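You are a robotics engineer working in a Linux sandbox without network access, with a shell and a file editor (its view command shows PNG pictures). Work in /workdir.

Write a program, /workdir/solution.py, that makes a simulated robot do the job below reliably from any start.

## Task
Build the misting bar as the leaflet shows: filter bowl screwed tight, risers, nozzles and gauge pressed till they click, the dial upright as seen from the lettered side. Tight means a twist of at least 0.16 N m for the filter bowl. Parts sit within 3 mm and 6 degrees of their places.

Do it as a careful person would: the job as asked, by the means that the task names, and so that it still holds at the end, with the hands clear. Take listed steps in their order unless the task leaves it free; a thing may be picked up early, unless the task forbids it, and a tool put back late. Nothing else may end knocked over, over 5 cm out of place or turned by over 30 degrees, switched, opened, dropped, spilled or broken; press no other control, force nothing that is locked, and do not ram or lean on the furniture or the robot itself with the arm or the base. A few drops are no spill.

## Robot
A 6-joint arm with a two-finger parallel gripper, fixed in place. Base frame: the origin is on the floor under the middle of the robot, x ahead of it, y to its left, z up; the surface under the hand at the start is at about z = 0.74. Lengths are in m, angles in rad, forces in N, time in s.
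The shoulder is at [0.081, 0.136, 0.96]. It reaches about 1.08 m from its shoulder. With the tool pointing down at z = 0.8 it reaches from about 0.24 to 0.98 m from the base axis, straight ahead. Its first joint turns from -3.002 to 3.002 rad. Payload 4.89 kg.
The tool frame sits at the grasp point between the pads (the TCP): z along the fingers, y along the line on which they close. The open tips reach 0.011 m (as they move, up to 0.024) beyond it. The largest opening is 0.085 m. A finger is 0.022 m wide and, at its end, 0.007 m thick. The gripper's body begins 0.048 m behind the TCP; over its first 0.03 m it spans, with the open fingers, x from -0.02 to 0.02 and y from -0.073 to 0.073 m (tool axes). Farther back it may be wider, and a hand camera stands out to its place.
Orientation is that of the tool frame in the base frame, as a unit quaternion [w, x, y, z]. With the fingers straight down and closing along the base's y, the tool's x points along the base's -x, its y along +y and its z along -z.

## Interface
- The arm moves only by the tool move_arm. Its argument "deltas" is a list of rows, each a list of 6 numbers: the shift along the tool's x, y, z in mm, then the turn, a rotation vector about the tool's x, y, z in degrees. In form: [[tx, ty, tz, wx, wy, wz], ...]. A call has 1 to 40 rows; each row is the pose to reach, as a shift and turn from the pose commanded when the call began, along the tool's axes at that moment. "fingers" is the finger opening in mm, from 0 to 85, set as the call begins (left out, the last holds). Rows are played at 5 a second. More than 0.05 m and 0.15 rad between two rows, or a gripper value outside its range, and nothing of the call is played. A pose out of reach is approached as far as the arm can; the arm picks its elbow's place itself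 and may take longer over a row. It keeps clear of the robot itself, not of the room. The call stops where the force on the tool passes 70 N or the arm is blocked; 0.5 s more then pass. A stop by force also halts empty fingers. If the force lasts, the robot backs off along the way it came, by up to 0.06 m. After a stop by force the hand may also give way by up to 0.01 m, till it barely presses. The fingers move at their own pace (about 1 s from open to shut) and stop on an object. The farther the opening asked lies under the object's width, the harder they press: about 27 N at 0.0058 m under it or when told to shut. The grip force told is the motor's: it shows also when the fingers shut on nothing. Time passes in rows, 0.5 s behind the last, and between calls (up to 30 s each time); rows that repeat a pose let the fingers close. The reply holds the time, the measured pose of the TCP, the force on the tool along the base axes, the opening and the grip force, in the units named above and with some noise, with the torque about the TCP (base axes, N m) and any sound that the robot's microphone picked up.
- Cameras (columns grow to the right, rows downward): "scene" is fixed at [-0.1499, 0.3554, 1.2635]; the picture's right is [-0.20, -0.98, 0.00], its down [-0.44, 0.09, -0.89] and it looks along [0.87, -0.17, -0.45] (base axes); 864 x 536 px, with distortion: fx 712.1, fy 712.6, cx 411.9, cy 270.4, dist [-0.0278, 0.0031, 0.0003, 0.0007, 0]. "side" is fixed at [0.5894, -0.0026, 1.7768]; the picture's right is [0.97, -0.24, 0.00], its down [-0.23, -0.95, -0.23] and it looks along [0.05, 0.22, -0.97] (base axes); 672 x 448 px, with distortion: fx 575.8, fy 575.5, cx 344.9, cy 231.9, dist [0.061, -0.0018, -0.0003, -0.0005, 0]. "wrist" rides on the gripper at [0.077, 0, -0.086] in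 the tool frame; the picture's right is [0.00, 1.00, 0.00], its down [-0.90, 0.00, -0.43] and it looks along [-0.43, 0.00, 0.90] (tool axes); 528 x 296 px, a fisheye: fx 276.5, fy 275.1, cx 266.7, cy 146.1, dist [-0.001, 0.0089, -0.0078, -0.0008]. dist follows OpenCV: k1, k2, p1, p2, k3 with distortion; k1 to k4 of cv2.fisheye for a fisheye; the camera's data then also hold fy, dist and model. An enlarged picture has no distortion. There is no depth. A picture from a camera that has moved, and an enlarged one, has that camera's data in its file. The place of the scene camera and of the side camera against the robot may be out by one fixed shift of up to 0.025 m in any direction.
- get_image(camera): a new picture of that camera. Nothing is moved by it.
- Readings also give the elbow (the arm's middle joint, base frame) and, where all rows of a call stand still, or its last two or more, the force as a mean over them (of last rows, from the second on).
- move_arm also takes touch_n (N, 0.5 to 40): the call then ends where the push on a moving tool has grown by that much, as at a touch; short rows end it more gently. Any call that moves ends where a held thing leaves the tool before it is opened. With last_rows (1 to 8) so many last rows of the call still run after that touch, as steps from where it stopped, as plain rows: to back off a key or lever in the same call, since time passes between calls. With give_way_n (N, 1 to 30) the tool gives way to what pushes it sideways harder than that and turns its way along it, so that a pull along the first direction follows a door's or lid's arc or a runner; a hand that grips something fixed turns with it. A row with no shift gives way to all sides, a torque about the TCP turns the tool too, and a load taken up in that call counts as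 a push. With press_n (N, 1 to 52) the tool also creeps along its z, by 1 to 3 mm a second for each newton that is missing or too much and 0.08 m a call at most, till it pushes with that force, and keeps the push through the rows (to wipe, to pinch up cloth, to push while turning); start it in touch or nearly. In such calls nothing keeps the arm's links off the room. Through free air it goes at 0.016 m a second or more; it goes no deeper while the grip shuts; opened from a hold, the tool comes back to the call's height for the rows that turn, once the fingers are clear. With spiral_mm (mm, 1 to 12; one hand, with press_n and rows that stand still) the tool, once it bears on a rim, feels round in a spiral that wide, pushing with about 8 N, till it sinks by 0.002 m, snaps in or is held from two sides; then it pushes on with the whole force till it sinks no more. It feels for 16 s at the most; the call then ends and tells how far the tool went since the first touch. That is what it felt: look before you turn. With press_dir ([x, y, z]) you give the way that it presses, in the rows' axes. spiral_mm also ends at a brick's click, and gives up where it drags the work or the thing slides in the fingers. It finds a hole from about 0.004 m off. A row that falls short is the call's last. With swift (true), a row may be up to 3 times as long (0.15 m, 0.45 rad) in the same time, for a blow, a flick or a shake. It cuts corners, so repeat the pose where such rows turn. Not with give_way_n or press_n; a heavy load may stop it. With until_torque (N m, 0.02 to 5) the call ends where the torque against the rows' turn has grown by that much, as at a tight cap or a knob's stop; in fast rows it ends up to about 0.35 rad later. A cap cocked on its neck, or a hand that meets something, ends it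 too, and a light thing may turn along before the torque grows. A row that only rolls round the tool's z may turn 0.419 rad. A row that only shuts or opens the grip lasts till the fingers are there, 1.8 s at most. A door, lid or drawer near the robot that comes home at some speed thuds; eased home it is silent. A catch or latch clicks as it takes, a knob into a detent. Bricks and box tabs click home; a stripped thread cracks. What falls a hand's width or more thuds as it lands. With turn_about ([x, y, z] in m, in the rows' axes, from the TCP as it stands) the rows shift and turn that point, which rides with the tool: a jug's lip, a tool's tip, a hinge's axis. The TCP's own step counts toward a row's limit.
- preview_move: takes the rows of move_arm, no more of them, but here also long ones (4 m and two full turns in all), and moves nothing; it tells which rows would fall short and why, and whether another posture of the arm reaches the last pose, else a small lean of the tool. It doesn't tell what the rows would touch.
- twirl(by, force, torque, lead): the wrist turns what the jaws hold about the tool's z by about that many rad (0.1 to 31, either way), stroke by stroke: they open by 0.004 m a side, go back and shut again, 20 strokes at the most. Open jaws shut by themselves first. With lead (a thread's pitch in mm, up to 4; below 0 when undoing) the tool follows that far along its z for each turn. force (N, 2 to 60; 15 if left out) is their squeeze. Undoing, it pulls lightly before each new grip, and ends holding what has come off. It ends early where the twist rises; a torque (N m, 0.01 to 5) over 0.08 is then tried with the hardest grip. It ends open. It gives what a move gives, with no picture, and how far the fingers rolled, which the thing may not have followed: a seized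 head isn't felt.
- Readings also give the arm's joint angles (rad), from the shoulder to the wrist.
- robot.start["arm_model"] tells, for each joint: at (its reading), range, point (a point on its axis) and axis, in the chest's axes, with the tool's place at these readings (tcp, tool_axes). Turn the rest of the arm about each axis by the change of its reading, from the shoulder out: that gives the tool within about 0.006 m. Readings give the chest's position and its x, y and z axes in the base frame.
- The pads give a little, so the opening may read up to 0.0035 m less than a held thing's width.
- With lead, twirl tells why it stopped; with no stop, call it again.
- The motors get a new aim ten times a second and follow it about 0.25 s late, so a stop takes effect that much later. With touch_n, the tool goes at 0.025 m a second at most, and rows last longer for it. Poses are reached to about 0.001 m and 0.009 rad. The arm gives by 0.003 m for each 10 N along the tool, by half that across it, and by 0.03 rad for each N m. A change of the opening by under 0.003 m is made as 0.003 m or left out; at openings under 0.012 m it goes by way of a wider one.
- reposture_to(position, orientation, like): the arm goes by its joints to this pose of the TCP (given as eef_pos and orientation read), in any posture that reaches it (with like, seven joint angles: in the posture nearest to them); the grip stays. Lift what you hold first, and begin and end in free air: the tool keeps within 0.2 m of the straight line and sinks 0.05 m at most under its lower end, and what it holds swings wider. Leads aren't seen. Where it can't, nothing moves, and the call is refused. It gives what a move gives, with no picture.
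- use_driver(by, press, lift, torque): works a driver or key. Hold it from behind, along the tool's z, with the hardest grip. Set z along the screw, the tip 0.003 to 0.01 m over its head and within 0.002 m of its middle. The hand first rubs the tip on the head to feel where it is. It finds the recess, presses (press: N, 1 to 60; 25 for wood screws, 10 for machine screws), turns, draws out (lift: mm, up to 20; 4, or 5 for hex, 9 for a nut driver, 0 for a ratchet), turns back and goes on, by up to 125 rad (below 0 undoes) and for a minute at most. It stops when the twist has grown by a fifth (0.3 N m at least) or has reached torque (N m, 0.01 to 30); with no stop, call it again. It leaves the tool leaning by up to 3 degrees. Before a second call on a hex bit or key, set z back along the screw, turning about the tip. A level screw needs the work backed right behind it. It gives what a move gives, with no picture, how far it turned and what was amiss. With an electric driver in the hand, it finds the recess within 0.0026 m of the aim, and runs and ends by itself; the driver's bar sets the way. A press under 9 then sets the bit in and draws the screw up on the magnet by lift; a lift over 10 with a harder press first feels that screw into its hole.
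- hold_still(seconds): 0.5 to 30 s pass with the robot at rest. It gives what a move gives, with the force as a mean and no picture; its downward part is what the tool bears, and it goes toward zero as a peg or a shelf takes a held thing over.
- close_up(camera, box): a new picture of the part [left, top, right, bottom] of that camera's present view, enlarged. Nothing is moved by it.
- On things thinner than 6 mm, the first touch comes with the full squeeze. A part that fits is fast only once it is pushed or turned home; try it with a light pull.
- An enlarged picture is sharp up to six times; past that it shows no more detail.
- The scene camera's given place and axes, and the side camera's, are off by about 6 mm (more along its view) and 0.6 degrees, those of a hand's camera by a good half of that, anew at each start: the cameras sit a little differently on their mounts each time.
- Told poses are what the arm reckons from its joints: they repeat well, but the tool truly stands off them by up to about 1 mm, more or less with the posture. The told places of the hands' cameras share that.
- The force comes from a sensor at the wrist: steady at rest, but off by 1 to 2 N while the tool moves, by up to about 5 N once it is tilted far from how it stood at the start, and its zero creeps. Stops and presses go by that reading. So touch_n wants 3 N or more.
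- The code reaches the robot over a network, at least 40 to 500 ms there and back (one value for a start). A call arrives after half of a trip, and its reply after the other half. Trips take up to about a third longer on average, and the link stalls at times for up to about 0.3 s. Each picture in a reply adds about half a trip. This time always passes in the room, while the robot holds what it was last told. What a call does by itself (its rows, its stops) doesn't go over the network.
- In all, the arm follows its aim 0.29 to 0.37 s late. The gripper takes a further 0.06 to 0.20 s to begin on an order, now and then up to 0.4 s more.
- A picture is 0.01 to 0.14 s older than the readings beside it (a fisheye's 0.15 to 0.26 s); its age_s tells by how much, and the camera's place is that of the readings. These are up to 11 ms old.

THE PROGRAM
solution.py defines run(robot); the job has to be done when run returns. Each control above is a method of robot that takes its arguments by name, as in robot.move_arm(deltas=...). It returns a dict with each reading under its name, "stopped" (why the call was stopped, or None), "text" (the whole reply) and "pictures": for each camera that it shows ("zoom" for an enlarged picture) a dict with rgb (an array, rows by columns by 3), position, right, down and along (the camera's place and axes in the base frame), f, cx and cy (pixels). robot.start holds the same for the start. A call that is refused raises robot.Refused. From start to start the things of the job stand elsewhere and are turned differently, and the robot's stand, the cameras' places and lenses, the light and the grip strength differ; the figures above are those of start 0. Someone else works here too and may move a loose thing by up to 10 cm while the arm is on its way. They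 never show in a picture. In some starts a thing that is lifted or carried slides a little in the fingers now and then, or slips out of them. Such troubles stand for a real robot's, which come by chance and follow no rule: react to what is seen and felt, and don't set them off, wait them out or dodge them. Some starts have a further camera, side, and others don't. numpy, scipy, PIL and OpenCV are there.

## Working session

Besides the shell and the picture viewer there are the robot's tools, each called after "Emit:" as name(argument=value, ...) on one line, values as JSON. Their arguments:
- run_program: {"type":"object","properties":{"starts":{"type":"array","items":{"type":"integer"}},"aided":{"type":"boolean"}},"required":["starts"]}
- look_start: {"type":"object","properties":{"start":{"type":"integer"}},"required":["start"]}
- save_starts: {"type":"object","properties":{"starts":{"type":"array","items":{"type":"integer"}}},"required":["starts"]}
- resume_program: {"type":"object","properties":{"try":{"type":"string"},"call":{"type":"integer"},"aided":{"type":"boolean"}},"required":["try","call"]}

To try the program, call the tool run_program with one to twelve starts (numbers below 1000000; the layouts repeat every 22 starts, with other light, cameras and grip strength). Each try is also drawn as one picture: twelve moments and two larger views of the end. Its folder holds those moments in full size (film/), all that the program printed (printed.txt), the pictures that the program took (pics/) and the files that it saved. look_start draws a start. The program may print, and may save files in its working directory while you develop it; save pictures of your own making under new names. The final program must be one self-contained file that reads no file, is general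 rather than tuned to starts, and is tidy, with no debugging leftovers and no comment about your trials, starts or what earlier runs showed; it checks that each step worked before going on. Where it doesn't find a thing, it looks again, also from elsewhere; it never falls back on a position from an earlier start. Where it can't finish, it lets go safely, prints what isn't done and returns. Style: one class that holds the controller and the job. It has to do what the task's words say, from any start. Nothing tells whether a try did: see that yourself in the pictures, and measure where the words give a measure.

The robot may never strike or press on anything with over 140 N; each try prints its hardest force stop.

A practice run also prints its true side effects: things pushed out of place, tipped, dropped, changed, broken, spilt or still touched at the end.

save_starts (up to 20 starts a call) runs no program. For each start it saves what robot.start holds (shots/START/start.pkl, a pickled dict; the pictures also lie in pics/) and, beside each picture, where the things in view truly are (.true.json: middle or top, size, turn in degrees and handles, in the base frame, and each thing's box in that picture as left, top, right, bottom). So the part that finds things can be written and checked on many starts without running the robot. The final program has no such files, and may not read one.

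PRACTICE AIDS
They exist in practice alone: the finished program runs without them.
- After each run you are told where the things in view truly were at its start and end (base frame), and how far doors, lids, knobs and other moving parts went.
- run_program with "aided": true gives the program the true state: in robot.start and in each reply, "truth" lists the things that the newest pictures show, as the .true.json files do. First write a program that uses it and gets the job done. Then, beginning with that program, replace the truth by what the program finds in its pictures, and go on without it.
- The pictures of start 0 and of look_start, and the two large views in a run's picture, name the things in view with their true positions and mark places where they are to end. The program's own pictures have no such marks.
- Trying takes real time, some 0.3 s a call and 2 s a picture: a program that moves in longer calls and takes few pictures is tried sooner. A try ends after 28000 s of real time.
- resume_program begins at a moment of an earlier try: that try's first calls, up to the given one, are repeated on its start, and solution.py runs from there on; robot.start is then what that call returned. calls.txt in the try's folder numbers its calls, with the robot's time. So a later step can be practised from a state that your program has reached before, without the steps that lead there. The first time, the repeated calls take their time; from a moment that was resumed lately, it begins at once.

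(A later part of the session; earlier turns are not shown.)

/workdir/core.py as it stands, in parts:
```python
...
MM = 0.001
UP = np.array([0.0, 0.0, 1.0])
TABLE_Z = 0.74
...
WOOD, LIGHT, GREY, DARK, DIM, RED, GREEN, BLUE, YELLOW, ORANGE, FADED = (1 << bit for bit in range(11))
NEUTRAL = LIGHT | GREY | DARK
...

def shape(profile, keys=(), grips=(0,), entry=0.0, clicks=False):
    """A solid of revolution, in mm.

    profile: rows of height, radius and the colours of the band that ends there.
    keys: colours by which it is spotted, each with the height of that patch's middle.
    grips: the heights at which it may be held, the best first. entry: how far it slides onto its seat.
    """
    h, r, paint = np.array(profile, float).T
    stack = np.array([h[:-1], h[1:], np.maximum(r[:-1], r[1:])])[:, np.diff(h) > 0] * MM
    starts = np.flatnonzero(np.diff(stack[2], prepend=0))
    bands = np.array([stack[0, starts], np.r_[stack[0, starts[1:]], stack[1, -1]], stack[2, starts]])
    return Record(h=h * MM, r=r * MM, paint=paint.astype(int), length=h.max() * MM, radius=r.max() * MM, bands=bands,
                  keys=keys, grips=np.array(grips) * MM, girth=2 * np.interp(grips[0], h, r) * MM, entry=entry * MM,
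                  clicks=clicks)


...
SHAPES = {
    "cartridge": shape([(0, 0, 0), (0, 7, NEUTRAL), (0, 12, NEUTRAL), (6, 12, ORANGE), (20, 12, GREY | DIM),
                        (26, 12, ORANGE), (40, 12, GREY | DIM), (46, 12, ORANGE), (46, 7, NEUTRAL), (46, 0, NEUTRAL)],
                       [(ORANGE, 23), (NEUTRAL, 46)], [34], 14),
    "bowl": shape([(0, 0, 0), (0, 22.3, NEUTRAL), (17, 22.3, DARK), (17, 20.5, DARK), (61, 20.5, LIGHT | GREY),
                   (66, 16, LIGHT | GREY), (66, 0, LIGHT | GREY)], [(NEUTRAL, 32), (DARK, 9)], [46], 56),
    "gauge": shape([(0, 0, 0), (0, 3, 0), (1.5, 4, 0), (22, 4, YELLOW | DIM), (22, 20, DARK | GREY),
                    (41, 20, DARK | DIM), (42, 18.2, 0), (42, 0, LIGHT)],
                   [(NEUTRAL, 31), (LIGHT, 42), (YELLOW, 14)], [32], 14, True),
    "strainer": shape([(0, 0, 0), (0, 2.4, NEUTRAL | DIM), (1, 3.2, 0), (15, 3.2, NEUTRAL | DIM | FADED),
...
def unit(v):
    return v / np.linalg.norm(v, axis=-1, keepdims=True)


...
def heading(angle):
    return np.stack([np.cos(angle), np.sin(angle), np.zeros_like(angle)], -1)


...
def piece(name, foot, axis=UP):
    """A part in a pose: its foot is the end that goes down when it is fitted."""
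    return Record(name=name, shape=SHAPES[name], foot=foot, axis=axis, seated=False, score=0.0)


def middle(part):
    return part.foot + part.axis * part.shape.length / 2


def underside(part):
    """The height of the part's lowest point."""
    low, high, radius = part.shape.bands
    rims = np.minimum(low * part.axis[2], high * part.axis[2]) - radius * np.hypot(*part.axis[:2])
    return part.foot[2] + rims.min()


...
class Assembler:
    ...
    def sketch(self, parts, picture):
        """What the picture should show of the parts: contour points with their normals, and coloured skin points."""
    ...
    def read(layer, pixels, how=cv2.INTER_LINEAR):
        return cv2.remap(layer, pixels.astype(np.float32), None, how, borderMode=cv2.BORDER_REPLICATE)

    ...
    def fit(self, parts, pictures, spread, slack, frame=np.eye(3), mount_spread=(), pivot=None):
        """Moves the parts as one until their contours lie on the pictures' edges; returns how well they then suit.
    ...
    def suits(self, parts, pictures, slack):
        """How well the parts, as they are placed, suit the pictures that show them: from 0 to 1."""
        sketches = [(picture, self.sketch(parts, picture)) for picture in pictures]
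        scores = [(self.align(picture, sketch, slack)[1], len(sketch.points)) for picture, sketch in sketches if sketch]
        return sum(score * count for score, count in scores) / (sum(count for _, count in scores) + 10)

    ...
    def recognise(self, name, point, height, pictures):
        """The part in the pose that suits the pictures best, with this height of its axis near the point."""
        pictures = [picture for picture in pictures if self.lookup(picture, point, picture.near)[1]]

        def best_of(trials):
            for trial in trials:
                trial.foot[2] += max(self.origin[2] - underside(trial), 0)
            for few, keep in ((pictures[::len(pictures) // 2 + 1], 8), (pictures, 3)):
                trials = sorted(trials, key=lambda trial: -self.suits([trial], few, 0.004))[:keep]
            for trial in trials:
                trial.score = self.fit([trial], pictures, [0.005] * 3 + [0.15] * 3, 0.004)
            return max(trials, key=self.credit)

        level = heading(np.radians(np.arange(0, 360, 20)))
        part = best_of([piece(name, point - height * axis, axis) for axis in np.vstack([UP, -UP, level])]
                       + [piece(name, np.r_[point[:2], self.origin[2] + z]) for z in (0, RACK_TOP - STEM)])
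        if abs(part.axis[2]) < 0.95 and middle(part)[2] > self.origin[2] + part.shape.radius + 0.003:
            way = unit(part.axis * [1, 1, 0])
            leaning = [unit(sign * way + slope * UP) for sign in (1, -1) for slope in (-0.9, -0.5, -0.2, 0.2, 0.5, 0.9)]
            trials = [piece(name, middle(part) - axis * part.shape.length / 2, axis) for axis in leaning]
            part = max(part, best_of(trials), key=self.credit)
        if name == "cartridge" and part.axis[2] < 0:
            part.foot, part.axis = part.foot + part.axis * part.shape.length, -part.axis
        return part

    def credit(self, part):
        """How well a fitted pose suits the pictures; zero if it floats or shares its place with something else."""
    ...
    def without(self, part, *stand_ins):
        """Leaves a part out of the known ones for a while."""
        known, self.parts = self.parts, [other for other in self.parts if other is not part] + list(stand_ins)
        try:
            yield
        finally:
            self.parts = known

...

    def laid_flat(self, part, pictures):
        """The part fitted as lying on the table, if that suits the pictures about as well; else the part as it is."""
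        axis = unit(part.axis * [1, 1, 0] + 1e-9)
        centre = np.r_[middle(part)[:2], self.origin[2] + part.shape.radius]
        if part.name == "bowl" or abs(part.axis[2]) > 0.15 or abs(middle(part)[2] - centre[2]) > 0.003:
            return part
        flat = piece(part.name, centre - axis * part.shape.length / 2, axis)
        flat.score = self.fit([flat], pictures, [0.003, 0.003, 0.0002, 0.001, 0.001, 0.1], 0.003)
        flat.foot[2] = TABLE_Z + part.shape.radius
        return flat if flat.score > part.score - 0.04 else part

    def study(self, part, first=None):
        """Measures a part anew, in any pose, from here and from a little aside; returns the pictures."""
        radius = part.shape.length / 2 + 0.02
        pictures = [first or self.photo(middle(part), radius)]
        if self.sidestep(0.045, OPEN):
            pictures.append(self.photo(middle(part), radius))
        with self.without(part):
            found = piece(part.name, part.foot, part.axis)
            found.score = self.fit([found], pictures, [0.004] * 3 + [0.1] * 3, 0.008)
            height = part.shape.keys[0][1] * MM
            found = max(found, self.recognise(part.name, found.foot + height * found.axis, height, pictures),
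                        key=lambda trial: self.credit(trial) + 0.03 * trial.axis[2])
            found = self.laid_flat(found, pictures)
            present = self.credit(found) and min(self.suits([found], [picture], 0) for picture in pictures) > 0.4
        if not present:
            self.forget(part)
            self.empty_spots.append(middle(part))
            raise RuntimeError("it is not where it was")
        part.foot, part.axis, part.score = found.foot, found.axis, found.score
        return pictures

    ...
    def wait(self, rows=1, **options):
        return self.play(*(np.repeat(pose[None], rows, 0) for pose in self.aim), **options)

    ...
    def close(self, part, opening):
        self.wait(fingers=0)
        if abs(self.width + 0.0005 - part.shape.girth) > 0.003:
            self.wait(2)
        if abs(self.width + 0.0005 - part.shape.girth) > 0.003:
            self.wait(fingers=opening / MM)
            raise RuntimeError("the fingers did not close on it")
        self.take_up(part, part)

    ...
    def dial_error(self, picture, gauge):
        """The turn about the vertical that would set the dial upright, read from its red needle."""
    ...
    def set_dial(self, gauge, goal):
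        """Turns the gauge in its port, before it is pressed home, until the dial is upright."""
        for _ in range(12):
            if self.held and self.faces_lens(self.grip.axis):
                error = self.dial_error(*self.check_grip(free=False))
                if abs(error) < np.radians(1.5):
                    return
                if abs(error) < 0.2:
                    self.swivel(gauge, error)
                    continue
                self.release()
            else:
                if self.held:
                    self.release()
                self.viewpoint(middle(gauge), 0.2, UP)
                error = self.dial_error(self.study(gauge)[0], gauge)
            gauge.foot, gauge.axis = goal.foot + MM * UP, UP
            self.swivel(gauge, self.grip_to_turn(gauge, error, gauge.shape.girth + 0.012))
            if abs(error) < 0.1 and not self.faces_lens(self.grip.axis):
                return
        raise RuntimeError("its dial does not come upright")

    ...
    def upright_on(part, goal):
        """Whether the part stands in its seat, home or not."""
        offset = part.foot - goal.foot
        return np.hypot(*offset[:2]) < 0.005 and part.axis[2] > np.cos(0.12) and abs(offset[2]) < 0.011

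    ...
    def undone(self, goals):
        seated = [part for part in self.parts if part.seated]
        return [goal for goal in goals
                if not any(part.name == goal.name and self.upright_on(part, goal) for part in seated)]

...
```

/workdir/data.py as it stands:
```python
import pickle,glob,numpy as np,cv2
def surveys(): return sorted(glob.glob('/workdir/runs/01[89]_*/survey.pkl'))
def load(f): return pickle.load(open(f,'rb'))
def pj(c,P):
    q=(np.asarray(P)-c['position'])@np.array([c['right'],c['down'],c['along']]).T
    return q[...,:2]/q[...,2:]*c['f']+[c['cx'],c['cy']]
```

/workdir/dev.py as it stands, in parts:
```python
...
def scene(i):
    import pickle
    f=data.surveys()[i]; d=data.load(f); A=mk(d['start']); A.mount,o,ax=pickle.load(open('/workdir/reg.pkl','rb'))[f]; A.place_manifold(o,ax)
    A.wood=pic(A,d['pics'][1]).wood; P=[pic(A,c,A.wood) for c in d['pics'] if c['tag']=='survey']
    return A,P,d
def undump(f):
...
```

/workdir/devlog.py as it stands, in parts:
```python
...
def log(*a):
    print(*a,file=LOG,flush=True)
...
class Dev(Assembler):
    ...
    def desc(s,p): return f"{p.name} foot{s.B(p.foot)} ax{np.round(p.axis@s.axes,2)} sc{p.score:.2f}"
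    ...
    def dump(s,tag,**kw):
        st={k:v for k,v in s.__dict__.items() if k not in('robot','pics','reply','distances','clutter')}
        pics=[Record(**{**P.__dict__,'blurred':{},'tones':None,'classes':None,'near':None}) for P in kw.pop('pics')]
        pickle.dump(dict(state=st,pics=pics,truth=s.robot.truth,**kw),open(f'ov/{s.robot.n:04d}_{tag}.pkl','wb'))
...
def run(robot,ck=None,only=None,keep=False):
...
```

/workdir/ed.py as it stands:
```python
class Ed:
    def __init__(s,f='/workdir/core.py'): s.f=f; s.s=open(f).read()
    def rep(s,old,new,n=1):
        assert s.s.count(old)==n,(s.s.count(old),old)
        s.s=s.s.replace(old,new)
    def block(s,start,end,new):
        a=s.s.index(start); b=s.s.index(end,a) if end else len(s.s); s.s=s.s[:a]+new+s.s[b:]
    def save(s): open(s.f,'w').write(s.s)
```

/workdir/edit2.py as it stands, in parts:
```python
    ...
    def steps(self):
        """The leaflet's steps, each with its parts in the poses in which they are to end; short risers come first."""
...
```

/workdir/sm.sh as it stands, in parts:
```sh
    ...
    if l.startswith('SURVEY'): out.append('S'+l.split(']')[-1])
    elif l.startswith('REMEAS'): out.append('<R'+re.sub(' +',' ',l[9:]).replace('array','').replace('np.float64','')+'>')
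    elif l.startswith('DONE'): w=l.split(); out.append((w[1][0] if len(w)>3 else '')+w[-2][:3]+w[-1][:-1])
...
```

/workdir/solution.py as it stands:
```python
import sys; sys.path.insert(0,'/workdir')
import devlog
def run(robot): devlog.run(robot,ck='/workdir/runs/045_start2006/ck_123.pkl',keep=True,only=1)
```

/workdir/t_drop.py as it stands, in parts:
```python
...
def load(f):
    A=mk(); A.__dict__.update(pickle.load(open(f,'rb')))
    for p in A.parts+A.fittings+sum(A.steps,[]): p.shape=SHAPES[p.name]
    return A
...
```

View /workdir/pics/m.png

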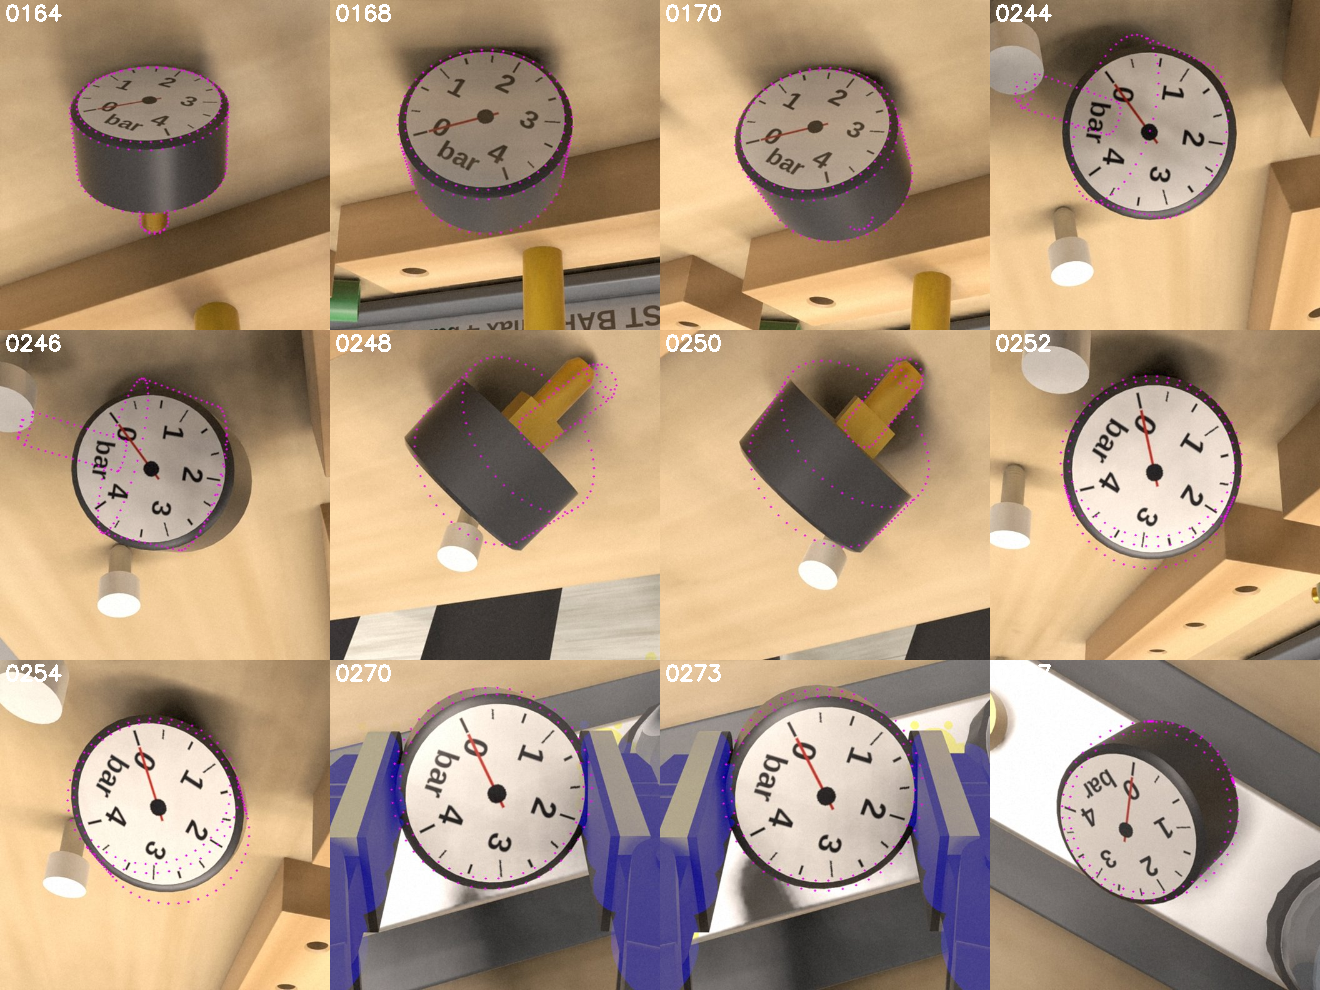

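```bash
cd /workdir; export OMP_NUM_THREADS=1; cat t_drop.py | head -30; python3 - <<'P'
import glob,re,collections,numpy as np
W=collections.defaultdict(list)
for f in glob.glob('runs/0[2-4]*/log.txt'):
    name=None; L=open(f).read().split('\n')
    for i,l in enumerate(L):
        m=re.match(r' +study (.*?) foot',l)
        if m: name=m[1].split()[-1]
        if 'touch_n: 8.0' in l.replace("'",'') and "'fingers': 0.0" in L[i-1]:
            W[name].append((float(re.search(r' w ([\d.]+)',L[i-1])[1]),float(re.search(r' w ([\d.]+)',l)[1])))
for k,v in W.items():
    v=np.array(v); print(k,len(v),np.percentile(v[:,0],[0,2,10,50,90,98,100]),np.percentile(v[:,1],[0,2,10,50,90,98,100]))
P
cat > t_face.py <<'P'
from dev import *
import glob,pickle
N='WOOD LIGHT GREY DARK DIM RED GREEN BLUE YELLOW ORANGE FADED'.split()
for f in sorted(glob.glob('runs/04[356]*/ov/*study.pkl')):
    if pickle.load(open(f,'rb'))['part'].name!='gauge': continue
    A,pics,part,before,tr=undump(f)
    if tr is None or np.linalg.norm(middle(tr)-middle(part))>0.003: continue
    for P in pics:
        with A.without(part): k=A.sketch([part],P)
        if not k: continue
        c=A.read(P.classes,k.skin[:,None],cv2.INTER_NEAREST).ravel(); s=k.paint==LIGHT
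        if s.sum(): print(f[5:19],f[-14:-10],round(part.axis[2],1),round(float(A.suits([part],[P],0)),2),{n:round(float(np.mean(c[s]&(1<<i)>0)),1) for i,n in enumerate(N) if np.mean(c[s]&(1<<i)>0)>0.15},np.round(np.median(A.read(P.tones,k.skin[s][:,None])[:,0],0),2))
P
python3 t_face.py
```

```text
from dev import *
import pickle,sys,glob
from multiprocessing import Pool
def load(f):
    A=mk(); A.__dict__.update(pickle.load(open(f,'rb')))
    for p in A.parts+A.fittings+sum(A.steps,[]): p.shape=SHAPES[p.name]
    return A
def free(A,p):
    skin=A.samples(p,middle(p)+UP)[:,:3]; return np.minimum(A.solids(skin,[p]),A.room(skin)).min()>-0.0003
def roll(A,p,way,dist):
    for _ in range(int(dist/0.001)):
        p.foot=p.foot+way*0.001
        if not free(A,p): p.foot=p.foot-way*0.001; break
    for _ in range(40):
        p.foot=p.foot-UP*0.001
        if not free(A,p) or underside(p)<A.origin[2]-0.0005: p.foot=p.foot+UP*0.001; break
def one(seed):
    rng=np.random.default_rng(seed)
    run=rng.choice(sorted(glob.glob('runs/026_start[23]0[1-5]')+['runs/026_start213']))
    cks=sorted(glob.glob(run+'/ck_*.pkl'),key=lambda f:int(f.split('_')[-1][:-4])); A=load(cks[rng.integers(len(cks))])
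    goal=[g for s in A.steps for g in A.undone(s)][0]; p=A.loose(goal.name)[0]; L=p.shape.length
    mode=rng.choice(['table','table','ledge']) if p.shape.radius<0.013 else 'table'
    for _ in range(500):
        if mode=='table':
            p.axis=heading(np.array(rng.uniform(0,6.28))); c=A.bench(rng.uniform(-0.25,0.2),rng.uniform(-0.16,0.12),p.shape.radius)
        else:
            p.axis=A.axes@heading(np.array(rng.normal(0,0.4)+np.pi*rng.integers(2))); c=A.bench(rng.uniform(-0.17,0.15),rng.choice([-1,1])*rng.uniform(0.025,0.043),p.shape.radius+0.008)
        p.foot=c-p.axis*L/2
        if free(A,p): break
    if mode=='table': roll(A,p,across(p.axis)[0],rng.uniform(0,0.08))
cartridge 27 [22.   22.   22.52 23.2  24.   24.1  24.1 ] [22.  22.  22.4 23.2 24.  24.1 24.1]
bowl 39 [39.5   39.576 39.92  40.7   40.9   40.972 41.2  ] [39.5   39.576 39.92  40.7   40.9   40.972 41.2  ]
gauge 29 [39.2   39.2   39.2   39.6   41.08  42.044 42.1  ] [39.2  39.2  39.2  39.6  41.08 41.82 42.1 ]
riser 99 [13.3   13.496 13.6   14.    14.1   14.1   14.1  ] [13.3   13.496 13.6   14.    14.1   14.1   14.1  ]
strainer 105 [11.5 11.5 11.6 12.  12.1 12.2 12.2] [11.5 11.5 11.6 12.  12.1 12.2 12.2]
nozzle 143 [19.9   20.336 21.1   21.3   21.7   21.8   21.8  ] [19.9   20.336 21.1   21.3   21.7   21.8   21.8  ]
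043_start1047/ 0105 1.0 0.82 {'LIGHT': 0.9} [ 0.23 -0.12 -0.23]
043_start1047/ 0105 1.0 0.83 {'LIGHT': 0.8} [ 0.21 -0.11 -0.24]
043_start1201/ 0106 1.0 0.84 {'LIGHT': 1.0} [ 0.27 -0.11 -0.22]
043_start1201/ 0106 1.0 0.85 {'LIGHT': 0.9} [ 0.26 -0.12 -0.23]
043_start1275/ 0106 1.0 0.82 {'LIGHT': 0.9, 'GREY': 0.3} [ 0.06 -0.12 -0.23]
043_start1275/ 0106 1.0 0.82 {'LIGHT': 0.9} [ 0.19 -0.11 -0.24]
043_start1311/ 0109 1.0 0.8 {'LIGHT': 0.9} [ 0.23 -0.12 -0.23]
043_start1311/ 0109 1.0 0.87 {'LIGHT': 0.9} [ 0.26 -0.12 -0.24]
043_start1341/ 0107 1.0 0.84 {'LIGHT': 0.9, 'GREY': 0.6} [ 0.03 -0.11 -0.22]
043_start1341/ 0107 1.0 0.85 {'LIGHT': 1.0} [ 0.19 -0.11 -0.23]
043_start1385/ 0109 1.0 0.85 {'LIGHT': 0.9, 'GREY': 0.5} [ 0.06 -0.11 -0.21]
043_start1385/ 0109 1.0 0.84 {'LIGHT': 0.9} [ 0.18 -0.11 -0.22]
043_start993/o 0118 1.0 0.84 {'LIGHT': 0.9, 'GREY': 0.3} [ 0.1  -0.12 -0.24]
043_start993/o 0118 1.0 0.8 {'LIGHT': 0.9} [ 0.22 -0.12 -0.25]
043_start993/o 0136 1.0 0.77 {'LIGHT': 0.9} [ 0.33 -0.12 -0.25]
045_start2003/ 0163 1.0 0.86 {'LIGHT': 0.9} [ 0.23 -0.12 -0.24]
045_start2003/ 0163 1.0 0.89 {'LIGHT': 0.9} [ 0.28 -0.12 -0.25]
045_start2003/ 0181 1.0 0.8 {'LIGHT': 0.9, 'GREY': 0.2} [ 0.35 -0.12 -0.25]
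045_start2003/ 0181 1.0 0.89 {'LIGHT': 1.0} [ 0.42 -0.12 -0.26]
045_start2006/ 0131 1.0 0.84 {'LIGHT': 0.9, 'GREY': 0.5} [ 0.14 -0.11 -0.23]
045_start2006/ 0131 1.0 0.86 {'LIGHT': 0.9} [ 0.23 -0.12 -0.23]
045_start2010/ 0104 1.0 0.82 {'LIGHT': 0.8, 'DARK': 0.2} [ 0.29 -0.12 -0.24]
045_start2010/ 0104 1.0 0.83 {'LIGHT': 0.9} [ 0.27 -0.12 -0.24]
045_start2010/ 0122 1.0 0.85 {'LIGHT': 0.9} [ 0.29 -0.12 -0.23]
046_start2006/ 0131 1.0 0.82 {'LIGHT': 0.8, 'GREY': 0.5} [ 0.13 -0.12 -0.23]
046_start2006/ 0131 1.0 0.86 {'LIGHT': 0.9} [ 0.21 -0.11 -0.23]
046_start2006/ 0166 0.0 0.61 {'LIGHT': 0.2, 'GREY': 0.9} [-0.12 -0.06 -0.16]
046_start2006/ 0166 0.0 0.72 {'LIGHT': 0.7, 'GREY': 0.9} [-0.08 -0.06 -0.14]
046_start2006/ 0170 -0.0 0.49 {'GREY': 0.9, 'DIM': 0.3} [-0.16 -0.04 -0.13]
046_start2006/ 0170 -0.0 0.51 {'GREY': 0.9, 'DIM': 0.3} [-0.12 -0.05 -0.13]
```

```bash
cd /workdir; export OMP_NUM_THREADS=1; python3 - <<'P'
import glob,re
for f in sorted(glob.glob('runs/0[2-4]*/log.txt')):
    name=None; L=open(f).read().split('\n')
    for i,l in enumerate(L):
        m=re.match(r' +study (.*?) foot',l)
        if m: name=m[1].split()[-1]; st=l
        if name=='gauge' and "'fingers': 0.0" in l:
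            w=float(re.search(r' w ([\d.]+)',l)[1])
            if w>40.3: print(f[5:-8],l.split()[0],w,re.sub(' +',' ',st))
P
python3 - <<'P'
from ed import Ed
e=Ed()
e.rep('''    "gauge": shape([(0, 0, 0), (0, 3, 0), (1.5, 4, 0), (22, 4, YELLOW | DIM), (22, 20, DARK | GREY),
                    (41, 20, DARK | DIM), (42, 18.2, 0), (42, 0, LIGHT)],
                   [(NEUTRAL, 31), (LIGHT, 42), (YELLOW, 14)], [32], 14, True),''','''    "gauge": shape([(0, 0, 0), (0, 3, 0), (1.5, 4, 0), (14, 4, YELLOW | DIM), (14, 7, 0), (22, 7, YELLOW | DIM),
                    (22, 20, DARK | GREY), (41, 20, DARK | GREY | DIM), (42, 18.2, 0), (42, 0, LIGHT | GREY)],
                   [(NEUTRAL, 31), (LIGHT, 42), (YELLOW, 15)], [32], 14, True, (0, 38)),''')
e.rep('''def shape(profile, keys=(), grips=(0,), entry=0.0, clicks=False):''','''def shape(profile, keys=(), grips=(0,), entry=0.0, clicks=False, pitches=(0,)):''')
e.rep('''entry: how far it slides onto its seat.
''','''entry: how far it slides onto its seat.
    pitches: the slopes of its axis, in degrees, at which it can lie on the table.
''')
e.rep("                  clicks=clicks)","                  clicks=clicks, pitches=np.radians(pitches))")
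e.rep('''        level = heading(np.radians(np.arange(0, 360, 20)))
        part = best_of([piece(name, point - height * axis, axis) for axis in np.vstack([UP, -UP, level])]''','''        lying = [np.cos(pitch) * heading(np.radians(np.arange(0, 360, 20))) + np.sin(pitch) * UP
                 for pitch in SHAPES[name].pitches]
        part = best_of([piece(name, point - height * axis, axis) for axis in np.vstack([UP, -UP, *lying])]''')
e.rep('''        if abs(self.width + 0.0005 - part.shape.girth) > 0.003:
            self.wait(2)
        if abs(self.width + 0.0005 - part.shape.girth) > 0.003:
''','''        if not -0.0035 < self.width - part.shape.girth < 0.001:
            self.wait(2)
        if not -0.0035 < self.width - part.shape.girth < 0.001:
''')
e.rep('''                error = self.dial_error(self.study(gauge)[0], gauge)
''','''                picture = self.study(gauge)[0]
                if not self.upright_on(gauge, goal):
                    raise RuntimeError("it is not in its seat")
                error = self.dial_error(picture, gauge)
''')
e.save()
P
cat > t_st.py <<'P'
from dev import *
import glob,sys,pickle
ims=[]
name=sys.argv[1]
for f in sorted(sum([glob.glob(f'runs/{r}/ov/*study.pkl') for r in sys.argv[2:]],[])):
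    if name not in pickle.load(open(f,'rb'))['part'].name: continue
    A,pics,part,before,tr=undump(f)
    with A.without(part):
        found=piece(part.name,before.foot,before.axis)
        found.score=A.fit([found],pics,[0.004]*3+[0.1]*3,0.008)
        h=part.shape.keys[0][1]*MM
        q=max(found,A.recognise(part.name,found.foot+h*found.axis,h,pics),key=lambda t:A.credit(t)+0.03*t.axis[2])
        print(f[5:19],f[-14:-10],np.round((middle(q)-middle(tr))*1e3,1),'tilt',round(np.degrees(np.arccos(q.axis[2]))),round(np.degrees(np.arccos(tr.axis[2]))),round(q.score,2),'credit',round(A.credit(q),2),'clear',round((underside(q)-A.origin[2])*1e3,1),[round(float(A.suits([q],[P],0)),2) for P in pics])
P
python3 t_st.py gauge '046*' '043*'
```

```text
026_start213 #108 41.4  study gauge foot[ 296.7 -107.6 0.3] ax[ 0.07 -0.15 0.99] sc0.70 err[-1.2 1.6 -2. ] 10d
026_start301 #108 41.0  study gauge foot[ 298. -110.8 -0.5] ax[-0. -0.11 0.99] sc0.69 err[-1.2 2.1 -0.5] 6d
030_start301 #108 42.1  study gauge foot[ 296.2 -109.4 -0. ] ax[ 0.06 -0.14 0.99] sc0.66 err[-1.8 3. -0.2] 9d
046_start2006 #257 42.8  study gauge foot[ -25.1 -180.6 18.9] ax[-0.93 -0.32 0.16] sc0.53 err[1.1 2.2 6.8] 116d
046_start2006 #267 42.0  study gauge foot[ -25.3 -181.3 16.2] ax[-0.92 -0.33 0.24] sc0.50 err[1.2 1.5 5.8] 111d
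046_start2006 #278 42.8  study gauge foot[ -25.3 -181.3 16.2] ax[-0.92 -0.33 0.24] sc0.50 err[1.2 1.5 5.8] 111d
046_start2006 #292 42.8  study gauge foot[69.6 8.2 43.6] ax[-0. -0.13 0.99] sc0.55 err[-1.9 -1.8 2.1] 29d
043_start1047/ 0105 [-1.2 -1.6 -1.4] tilt 0 0 0.85 credit 0.85 clear -0.7 [0.82, 0.83]
043_start1201/ 0106 [-0.8 -0.3 -0. ] tilt 1 0 0.87 credit 0.87 clear 0.3 [0.84, 0.85]
043_start1275/ 0106 [ 0.1 -0.9  0.5] tilt 1 0 0.85 credit 0.85 clear 0.6 [0.82, 0.82]
043_start1311/ 0109 [ 0.1 -0.6 -1.6] tilt 0 0 0.88 credit 0.88 clear -0.0 [0.83, 0.87]
043_start1341/ 0107 [-0.6 -1.7 -0.6] tilt 0 0 0.89 credit 0.89 clear -0.3 [0.86, 0.85]
043_start1385/ 0109 [-1.1 -0.7 -1.3] tilt 0 0 0.9 credit 0.9 clear -0.9 [0.87, 0.86]
043_start993/o 0118 [ 0.1 -0.  -0.9] tilt 0 0 0.89 credit 0.89 clear 0.5 [0.88, 0.83]
043_start993/o 0136 [-1.2  0.3 -1.3] tilt 1 0 0.9 credit 0.9 clear 38.1 [0.9]
046_start2006/ 0131 [-0.3  0.9 -0.8] tilt 0 0 0.91 credit 0.91 clear -0.5 [0.89, 0.86]
046_start2006/ 0141 [ 36.9 -75.5  22.2] tilt 6 180 0.03 credit 0.0 clear 22.2 [0.04, 0.02]
046_start2006/ 0153 [-0.5  1.4 -0.3] tilt 180 180 0.87 credit 0.87 clear -0.1 [0.76, 0.91]
046_start2006/ 0166 [-0.5  0.4 -0.4] tilt 90 90 0.84 credit 0.84 clear -0.1 [0.79, 0.85]
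046_start2006/ 0170 [-0.5  0.3 -0.2] tilt 91 90 0.85 credit 0.85 clear -0.0 [0.82, 0.82]
046_start2006/ 0212 [-526.8   63.7    2.9] tilt 88 52 0.43 credit 0.43 clear -1.8 [0.43, 0.0]
046_start2006/ 0246 [-0.1  0.7 -0.5] tilt 52 52 0.85 credit 0.85 clear -1.2 [0.75, 0.89]
046_start2006/ 0250 [-0.   0.1  0.3] tilt 52 52 0.9 credit 0.9 clear -0.5 [0.89, 0.85]
046_start2006/ 0254 [ 1.   0.2 -0.2] tilt 55 52 0.92 credit 0.92 clear -0.6 [0.89, 0.89]
046_start2006/ 0264 [ 0.5 -1.  -0.1] tilt 54 53 0.86 credit 0.86 clear -0.4 [0.88, 0.78]
046_start2006/ 0289 [-0.8  1.6  2.3] tilt 48 35 0.63 credit 0.63 clear 47.7 [0.65, 0.57]
```

```bash
cd /workdir; export OMP_NUM_THREADS=1; grep -h SURVEY runs/0[34]*/log.txt | awk -F'[][]' '{print $2}' | awk '{printf "%s ",$3}'; echo; python3 - <<'P'
import glob,json,collections
C=collections.Counter()
for f in glob.glob('shots/*/pics/*scene.true.json')[:200]:
    d=json.load(open(f)); T=d if isinstance(d,list) else d.get('things',d)
    for t in T:
        if any(k in t['name'] for k in('bowl','strainer','gauge','cartridge','nozzle')): C[(t['name'].split()[-1],t.get('tilt'),t['centre'][2])]+=1
for k in sorted(C,key=str): print(k,C[k])
P
ls runs/026_start213/ov runs/030_start301/ov | grep -c pkl
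```

```text
0.7401 0.7388 0.7388 0.7389 0.7392 0.7397 0.7387 0.7391 0.739 0.7393 0.7396 0.7398 0.7383 0.7397 0.7396 0.7386 0.7391 0.7397 0.7393 
('bowl', 92, 0.762) 107
('cartridge', 0, 0.763) 107
('gauge', 0, 0.761) 107
('nozzle', 90, 0.751) 428
('strainer', 0, 0.752) 411
('strainer', 180, 0.752) 1
('strainer', 4, 0.759) 16
83
```

```bash
cd /workdir; export OMP_NUM_THREADS=1; python3 - <<'P'
from ed import Ed
e=Ed()
e.block("    def laid_flat(","    def study(",'''    def settled(self, part, pictures):
        """The part fitted as resting on the table alone, if that suits the pictures about as well; else as it is."""
        pitch = min([np.pi / 2, -np.pi / 2, *part.shape.pitches], key=lambda slope: abs(np.sin(slope) - part.axis[2]))
        axis = np.cos(pitch) * unit(part.axis * [1, 1, 0] + 1e-9) + np.sin(pitch) * UP
        rest = piece(part.name, middle(part) - axis * part.shape.length / 2, axis)
        if axis @ part.axis < np.cos(0.2) or abs(underside(rest) - self.origin[2]) > 0.003:
            return part
        rest.foot[2] += self.origin[2] - underside(rest)
        rest.score = self.fit([rest], pictures, [0.003, 0.003, 0.0002, 0.001, 0.001, 0.1], 0.003)
        if abs(pitch) < 1:
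            rest.foot[2] += TABLE_Z - underside(rest)
        return rest if rest.score > part.score - 0.04 else part

''')
e.rep("self.laid_flat(","self.settled(")
e.rep('''                   (66, 16, LIGHT | GREY), (66, 0, LIGHT | GREY)], [(NEUTRAL, 32), (DARK, 9)], [46], 56),''','''                   (66, 16, LIGHT | GREY), (66, 0, LIGHT | GREY)], [(NEUTRAL, 32), (DARK, 9)], [46], 56, False, (-2,)),''')
e.save()
P
cat > t_set.py <<'P'
from dev import *
import glob,sys,pickle
from multiprocessing import Pool
def one(f):
    if any(k in pickle.load(open(f,'rb'))['part'].name for k in ('riser','nozzle')): return
    try: A,pics,part,before,tr=undump(f)
    except Exception as e: return
    if tr is None or np.linalg.norm(middle(tr)-middle(before))>0.012 or middle(tr)[2]>0.775: return
    with A.without(part):
        found=piece(part.name,before.foot,before.axis)
        found.score=A.fit([found],pics,[0.004]*3+[0.1]*3,0.008)
        h=part.shape.keys[0][1]*MM
        q=max(found,A.recognise(part.name,found.foot+h*found.axis,h,pics),key=lambda t:A.credit(t)+0.03*t.axis[2])
        r=A.settled(q,pics)
    E=lambda q:[*((middle(q)-middle(tr))*1e3),np.degrees(np.arccos(np.clip(q.axis[2],-1,1))-np.arccos(tr.axis[2])),q.score]
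    return part.name,f,r is not q,E(q),E(r)
if __name__=='__main__':
    fs=sorted(glob.glob('runs/0[34]*/ov/*study.pkl')+glob.glob('runs/026*/ov/*study.pkl'))
    R=[r for r in Pool(2).map(one,fs,1) if r]; pickle.dump(R,open('/tmp/set.pkl','wb'))
    np.set_printoptions(precision=2,suppress=True)
    for n in ('bowl','gauge','cartridge','strainer'):
        a=np.array([r[3] for r in R if r[0]==n]); b=np.array([r[4] for r in R if r[0]==n])
        print(n,len(a),'snapped',sum(r[2] for r in R if r[0]==n)); print('  free',a.mean(0),a.std(0),np.abs(a).max(0)); print('  snap',b.mean(0),b.std(0),np.abs(b).max(0))
    for r in R:
        if not r[2] or np.abs(r[4][:3]).max()>2.5: print(r[0],r[1][5:-10],r[2],np.array(r[3]),np.array(r[4]))
P
time python3 t_set.py
```

```text
bowl 46 snapped 46
  free [-0.51 -0.31 -1.15 -0.44  0.65] [0.84 1.13 0.82 1.34 0.05] [2.37 2.43 2.97 3.51 0.82]
  snap [-0.61 -0.34 -0.19 -0.11  0.65] [0.93 1.2  0.28 0.31 0.05] [2.94 2.85 0.73 1.   0.81]
gauge 40 snapped 37
  free [-0.14  0.14 -0.74  0.48  0.89] [0.76 0.94 0.58 0.77 0.03] [1.48 1.79 2.64 3.89 0.94]
  snap [-0.17  0.12 -0.63  0.13  0.89] [0.73 0.97 0.58 0.63 0.03] [1.52 1.93 2.26 3.89 0.94]
cartridge 27 snapped 27
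  free [-0.17 -0.04 -0.36  0.26  0.86] [0.97 0.84 0.99 0.17 0.05] [2.27 1.49 2.99 0.69 0.91]
  snap [-0.06 -0.02 -0.59  0.02  0.86] [0.98 0.81 0.61 0.01 0.05] [2.39 1.49 1.9  0.04 0.91]
strainer 135 snapped 131
  free [ 0.02 -0.05 -0.09  0.23  0.73] [0.91 0.72 0.95 0.89 0.05] [1.78 3.54 2.31 5.93 0.87]
  snap [ 0.05 -0.09 -0.38  0.03  0.73] [0.91 0.7  0.59 0.25 0.05] [1.8  2.76 2.01 2.88 0.86]
bowl 026_start205/ov/0053 True [-0.45 -2.43 -1.43 -0.27  0.67] [-0.72 -2.67 -0.28  0.03  0.66]
strainer 026_start209/ov/0290 False [1.25 1.01 0.76 0.43 0.66] [1.25 1.01 0.76 0.43 0.66]
strainer 026_start301/ov/0289 False [ 0.7  -0.29  0.22 -0.07  0.71] [ 0.7  -0.29  0.22 -0.07  0.71]
strainer 026_start302/ov/0433 True [-0.98 -3.54 -1.76 -5.93  0.6 ] [-0.85 -2.76 -0.   -0.    0.6 ]
gauge 030_start301/ov/0105 False [ 0.88  0.92 -0.21  3.89  0.92] [ 0.88  0.92 -0.21  3.89  0.92]
strainer 030_start309/ov/0285 False [ 0.16  0.32 -0.06  0.02  0.86] [ 0.16  0.32 -0.06  0.02  0.86]
bowl 030_start312/ov/0066 True [-2.37 -1.54 -2.64 -2.69  0.62] [-2.94 -2.66 -0.28 -0.98  0.63]
strainer 043_start1275/ov/0296 False [-0.66 -1.51  0.06  2.88  0.86] [-0.66 -1.51  0.06  2.88  0.86]
bowl 043_start1385/ov/0053 True [-0.63  2.21 -0.82  2.27  0.6 ] [-0.69  2.85 -0.28  0.02  0.61]
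gauge 046_start2006/ov/0246 False [-0.12  0.71 -0.47 -0.03  0.85] [-0.12  0.71 -0.47 -0.03  0.85]
gauge 046_start2006/ov/0264 False [ 0.48 -1.04 -0.12  1.23  0.86] [ 0.48 -1.04 -0.12  1.23  0.86]
real	1m18.763s
user	2m27.157s
sys	0m3.634s
```

```bash
cd /workdir; sed -i 's/return rest if rest.score > part.score - 0.04 else part/return rest if rest.score > part.score - 0.07 else part/' core.py; for f in runs/0{26,30,43,44}_*/printed.txt; do echo "$(dirname $f | cut -d/ -f2): $(grep -v '^calls\|is built' $f | uniq | head -6 | tr '\n' ';' | cut -c1-230)"; done
```

```text
026_start205: 
026_start209: strainer: it keeps moving in the fingers;strainer: it is not where it was;strainer: there is no way to grasp it;Not fitted: strainer, red nozzle, yellow nozzle, blue nozzle, green nozzle.;
026_start210: green riser: it slipped out of the fingers;green riser: there is no way to grasp it;Not fitted: green riser, strainer, strainer, strainer, strainer, red nozzle, yellow nozzle, blue nozzle, green nozzle.;
026_start213: blue nozzle: it is not in its seat;green nozzle: the fingers did not close on it;green nozzle: it is not where it was;
026_start301: strainer: it is not where it was;
026_start302: strainer: the fingers did not close on it;strainer: it is not where it was;yellow nozzle: it is not in its seat;
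026_start303: green nozzle: it is not in its seat;
026_start304: red nozzle: it is not in its seat;blue nozzle: it is not in its seat;green nozzle: it is not in its seat;
030_start301: 
030_start304: 
030_start305: 
030_start306: red nozzle: it is not in its seat;blue nozzle: it is not in its seat;
030_start307: Stopped: the robot refused: row 1 steps farther than a row can; nothing moved;Not fitted: cartridge, bowl, gauge, red riser, yellow riser, blue riser, green riser, strainer, strainer, strainer, strainer, red nozzle, yellow nozzle,
030_start308: 
030_start309: cartridge: it is not where it was;
030_start310: 
030_start311: red nozzle: it slipped out of the fingers;
030_start312: blue nozzle: it missed its seat;
043_start1047: yellow nozzle: it slipped out of the fingers;blue nozzle: it slipped out of the fingers;
043_start1201: red nozzle: it is not in its seat;green nozzle: it is not in its seat;
043_start1275: blue riser: it does not go in;blue riser: it is not where it was;red nozzle: the fingers met something;
043_start1311: yellow nozzle: it slipped out of the fingers;
043_start1341: red nozzle: it is not in its seat;
043_start1385: yellow nozzle: it is not in its seat;
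043_start1627: Stopped: the robot refused: it found no way there; nothing moved;Not fitted: cartridge, bowl, gauge, red riser, yellow riser, blue riser, green riser, strainer, strainer, strainer, strainer, red nozzle, yellow nozzle, blue nozzle,
043_start993: bowl: it is not where it was;
044_start2000: green nozzle: it is not where it was;green nozzle: the way is blocked;
044_start2001: 
044_start2002: yellow nozzle: it is not in its seat;blue nozzle: it sits badly in the fingers;
044_start2003: gauge: it does not go in;
044_start2004: red nozzle: it is not where it was;
044_start2005: 
044_start2006: gauge: it does not go in;gauge: it is not where it was;gauge: it is nowhere to be seen;gauge: it is not where it was;gauge: it is nowhere to be seen;gauge: it is not where it was;
044_start2007: 
044_start2008: 
044_start2009: 
044_start2010: gauge: it does not go in;yellow nozzle: it is not where it was;
044_start2011: 
```

```bash
cd /workdir; cat >> devlog.py <<'P'
class Dropper(Dev):
    rng=None; due=False; share=0.35
    def install(s,goal):
        if s.rng is None: s.rng=np.random.default_rng(int(abs(s.origin[0])*1e6))
        s.due=s.rng.random()<(0.3 if 'nozzle' in goal.name or 'riser' in goal.name or 'strainer' in goal.name else 0.5)*s.share/0.35
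        return super().install(goal)
    def follow(s,path,**o):
        if s.held and s.due and len(path)>40:
            s.due=False; k=int(len(path)*s.rng.uniform(0.1,0.85)); name=s.held.name
            super().follow(path[:k+2]); log('DROP',s.desc(s.held)); print('DROP',name)
            super().follow(path[k:k+25],fingers=s.width/MM+12); s.wait(2); s.wait(fingers=0)
        return super().follow(path,**o)
    def build(s):
        for k,step in enumerate(s.steps):
            for j,goal in enumerate(step):
                if k>3 and s.undone([s.steps[k-1][j]]) or k==1 and s.undone(s.steps[0]) or not s.undone([goal]): continue
                s.install(goal)
                if s.undone([goal]): log('FAILED',goal.name); print('FAILED',goal.name)
def run_drops(robot,**k):
    global Dev
    Dev,old=Dropper,Dev
    try: run(robot,**k)
    finally: Dev=old
P
python3 - <<'P'
s=open('/workdir/sm.sh').read()
s=s.replace("    elif l.startswith('REMEAS')","    elif l.startswith('DROP'): out.append('\\n  DROP#'+n+re.sub(' +',' ',l[4:l.index('ax[')]))\n    elif l.startswith('FAILED'): out.append('**FAILED**')\n    elif l.startswith('REMEAS'): out.append('<R>')\n    elif l.startswith('REMEAS')")
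open('/workdir/sm.sh','w').write(s)
P
sed -i "s/if k not in('robot','pics','reply','distances','clutter')}/if k not in('robot','pics','reply','distances','clutter','rng')}/" devlog.py
printf '%s\n' "import sys; sys.path.insert(0,'/workdir')" "import devlog" "def run(robot): devlog.run_drops(robot,keep=True)" > solution.py; python3 -c "import devlog"; df -h /workdir | tail -1; du -sh runs
```

```text
/dev/vda        252G   15G   67G  18% /
13G	runs
```

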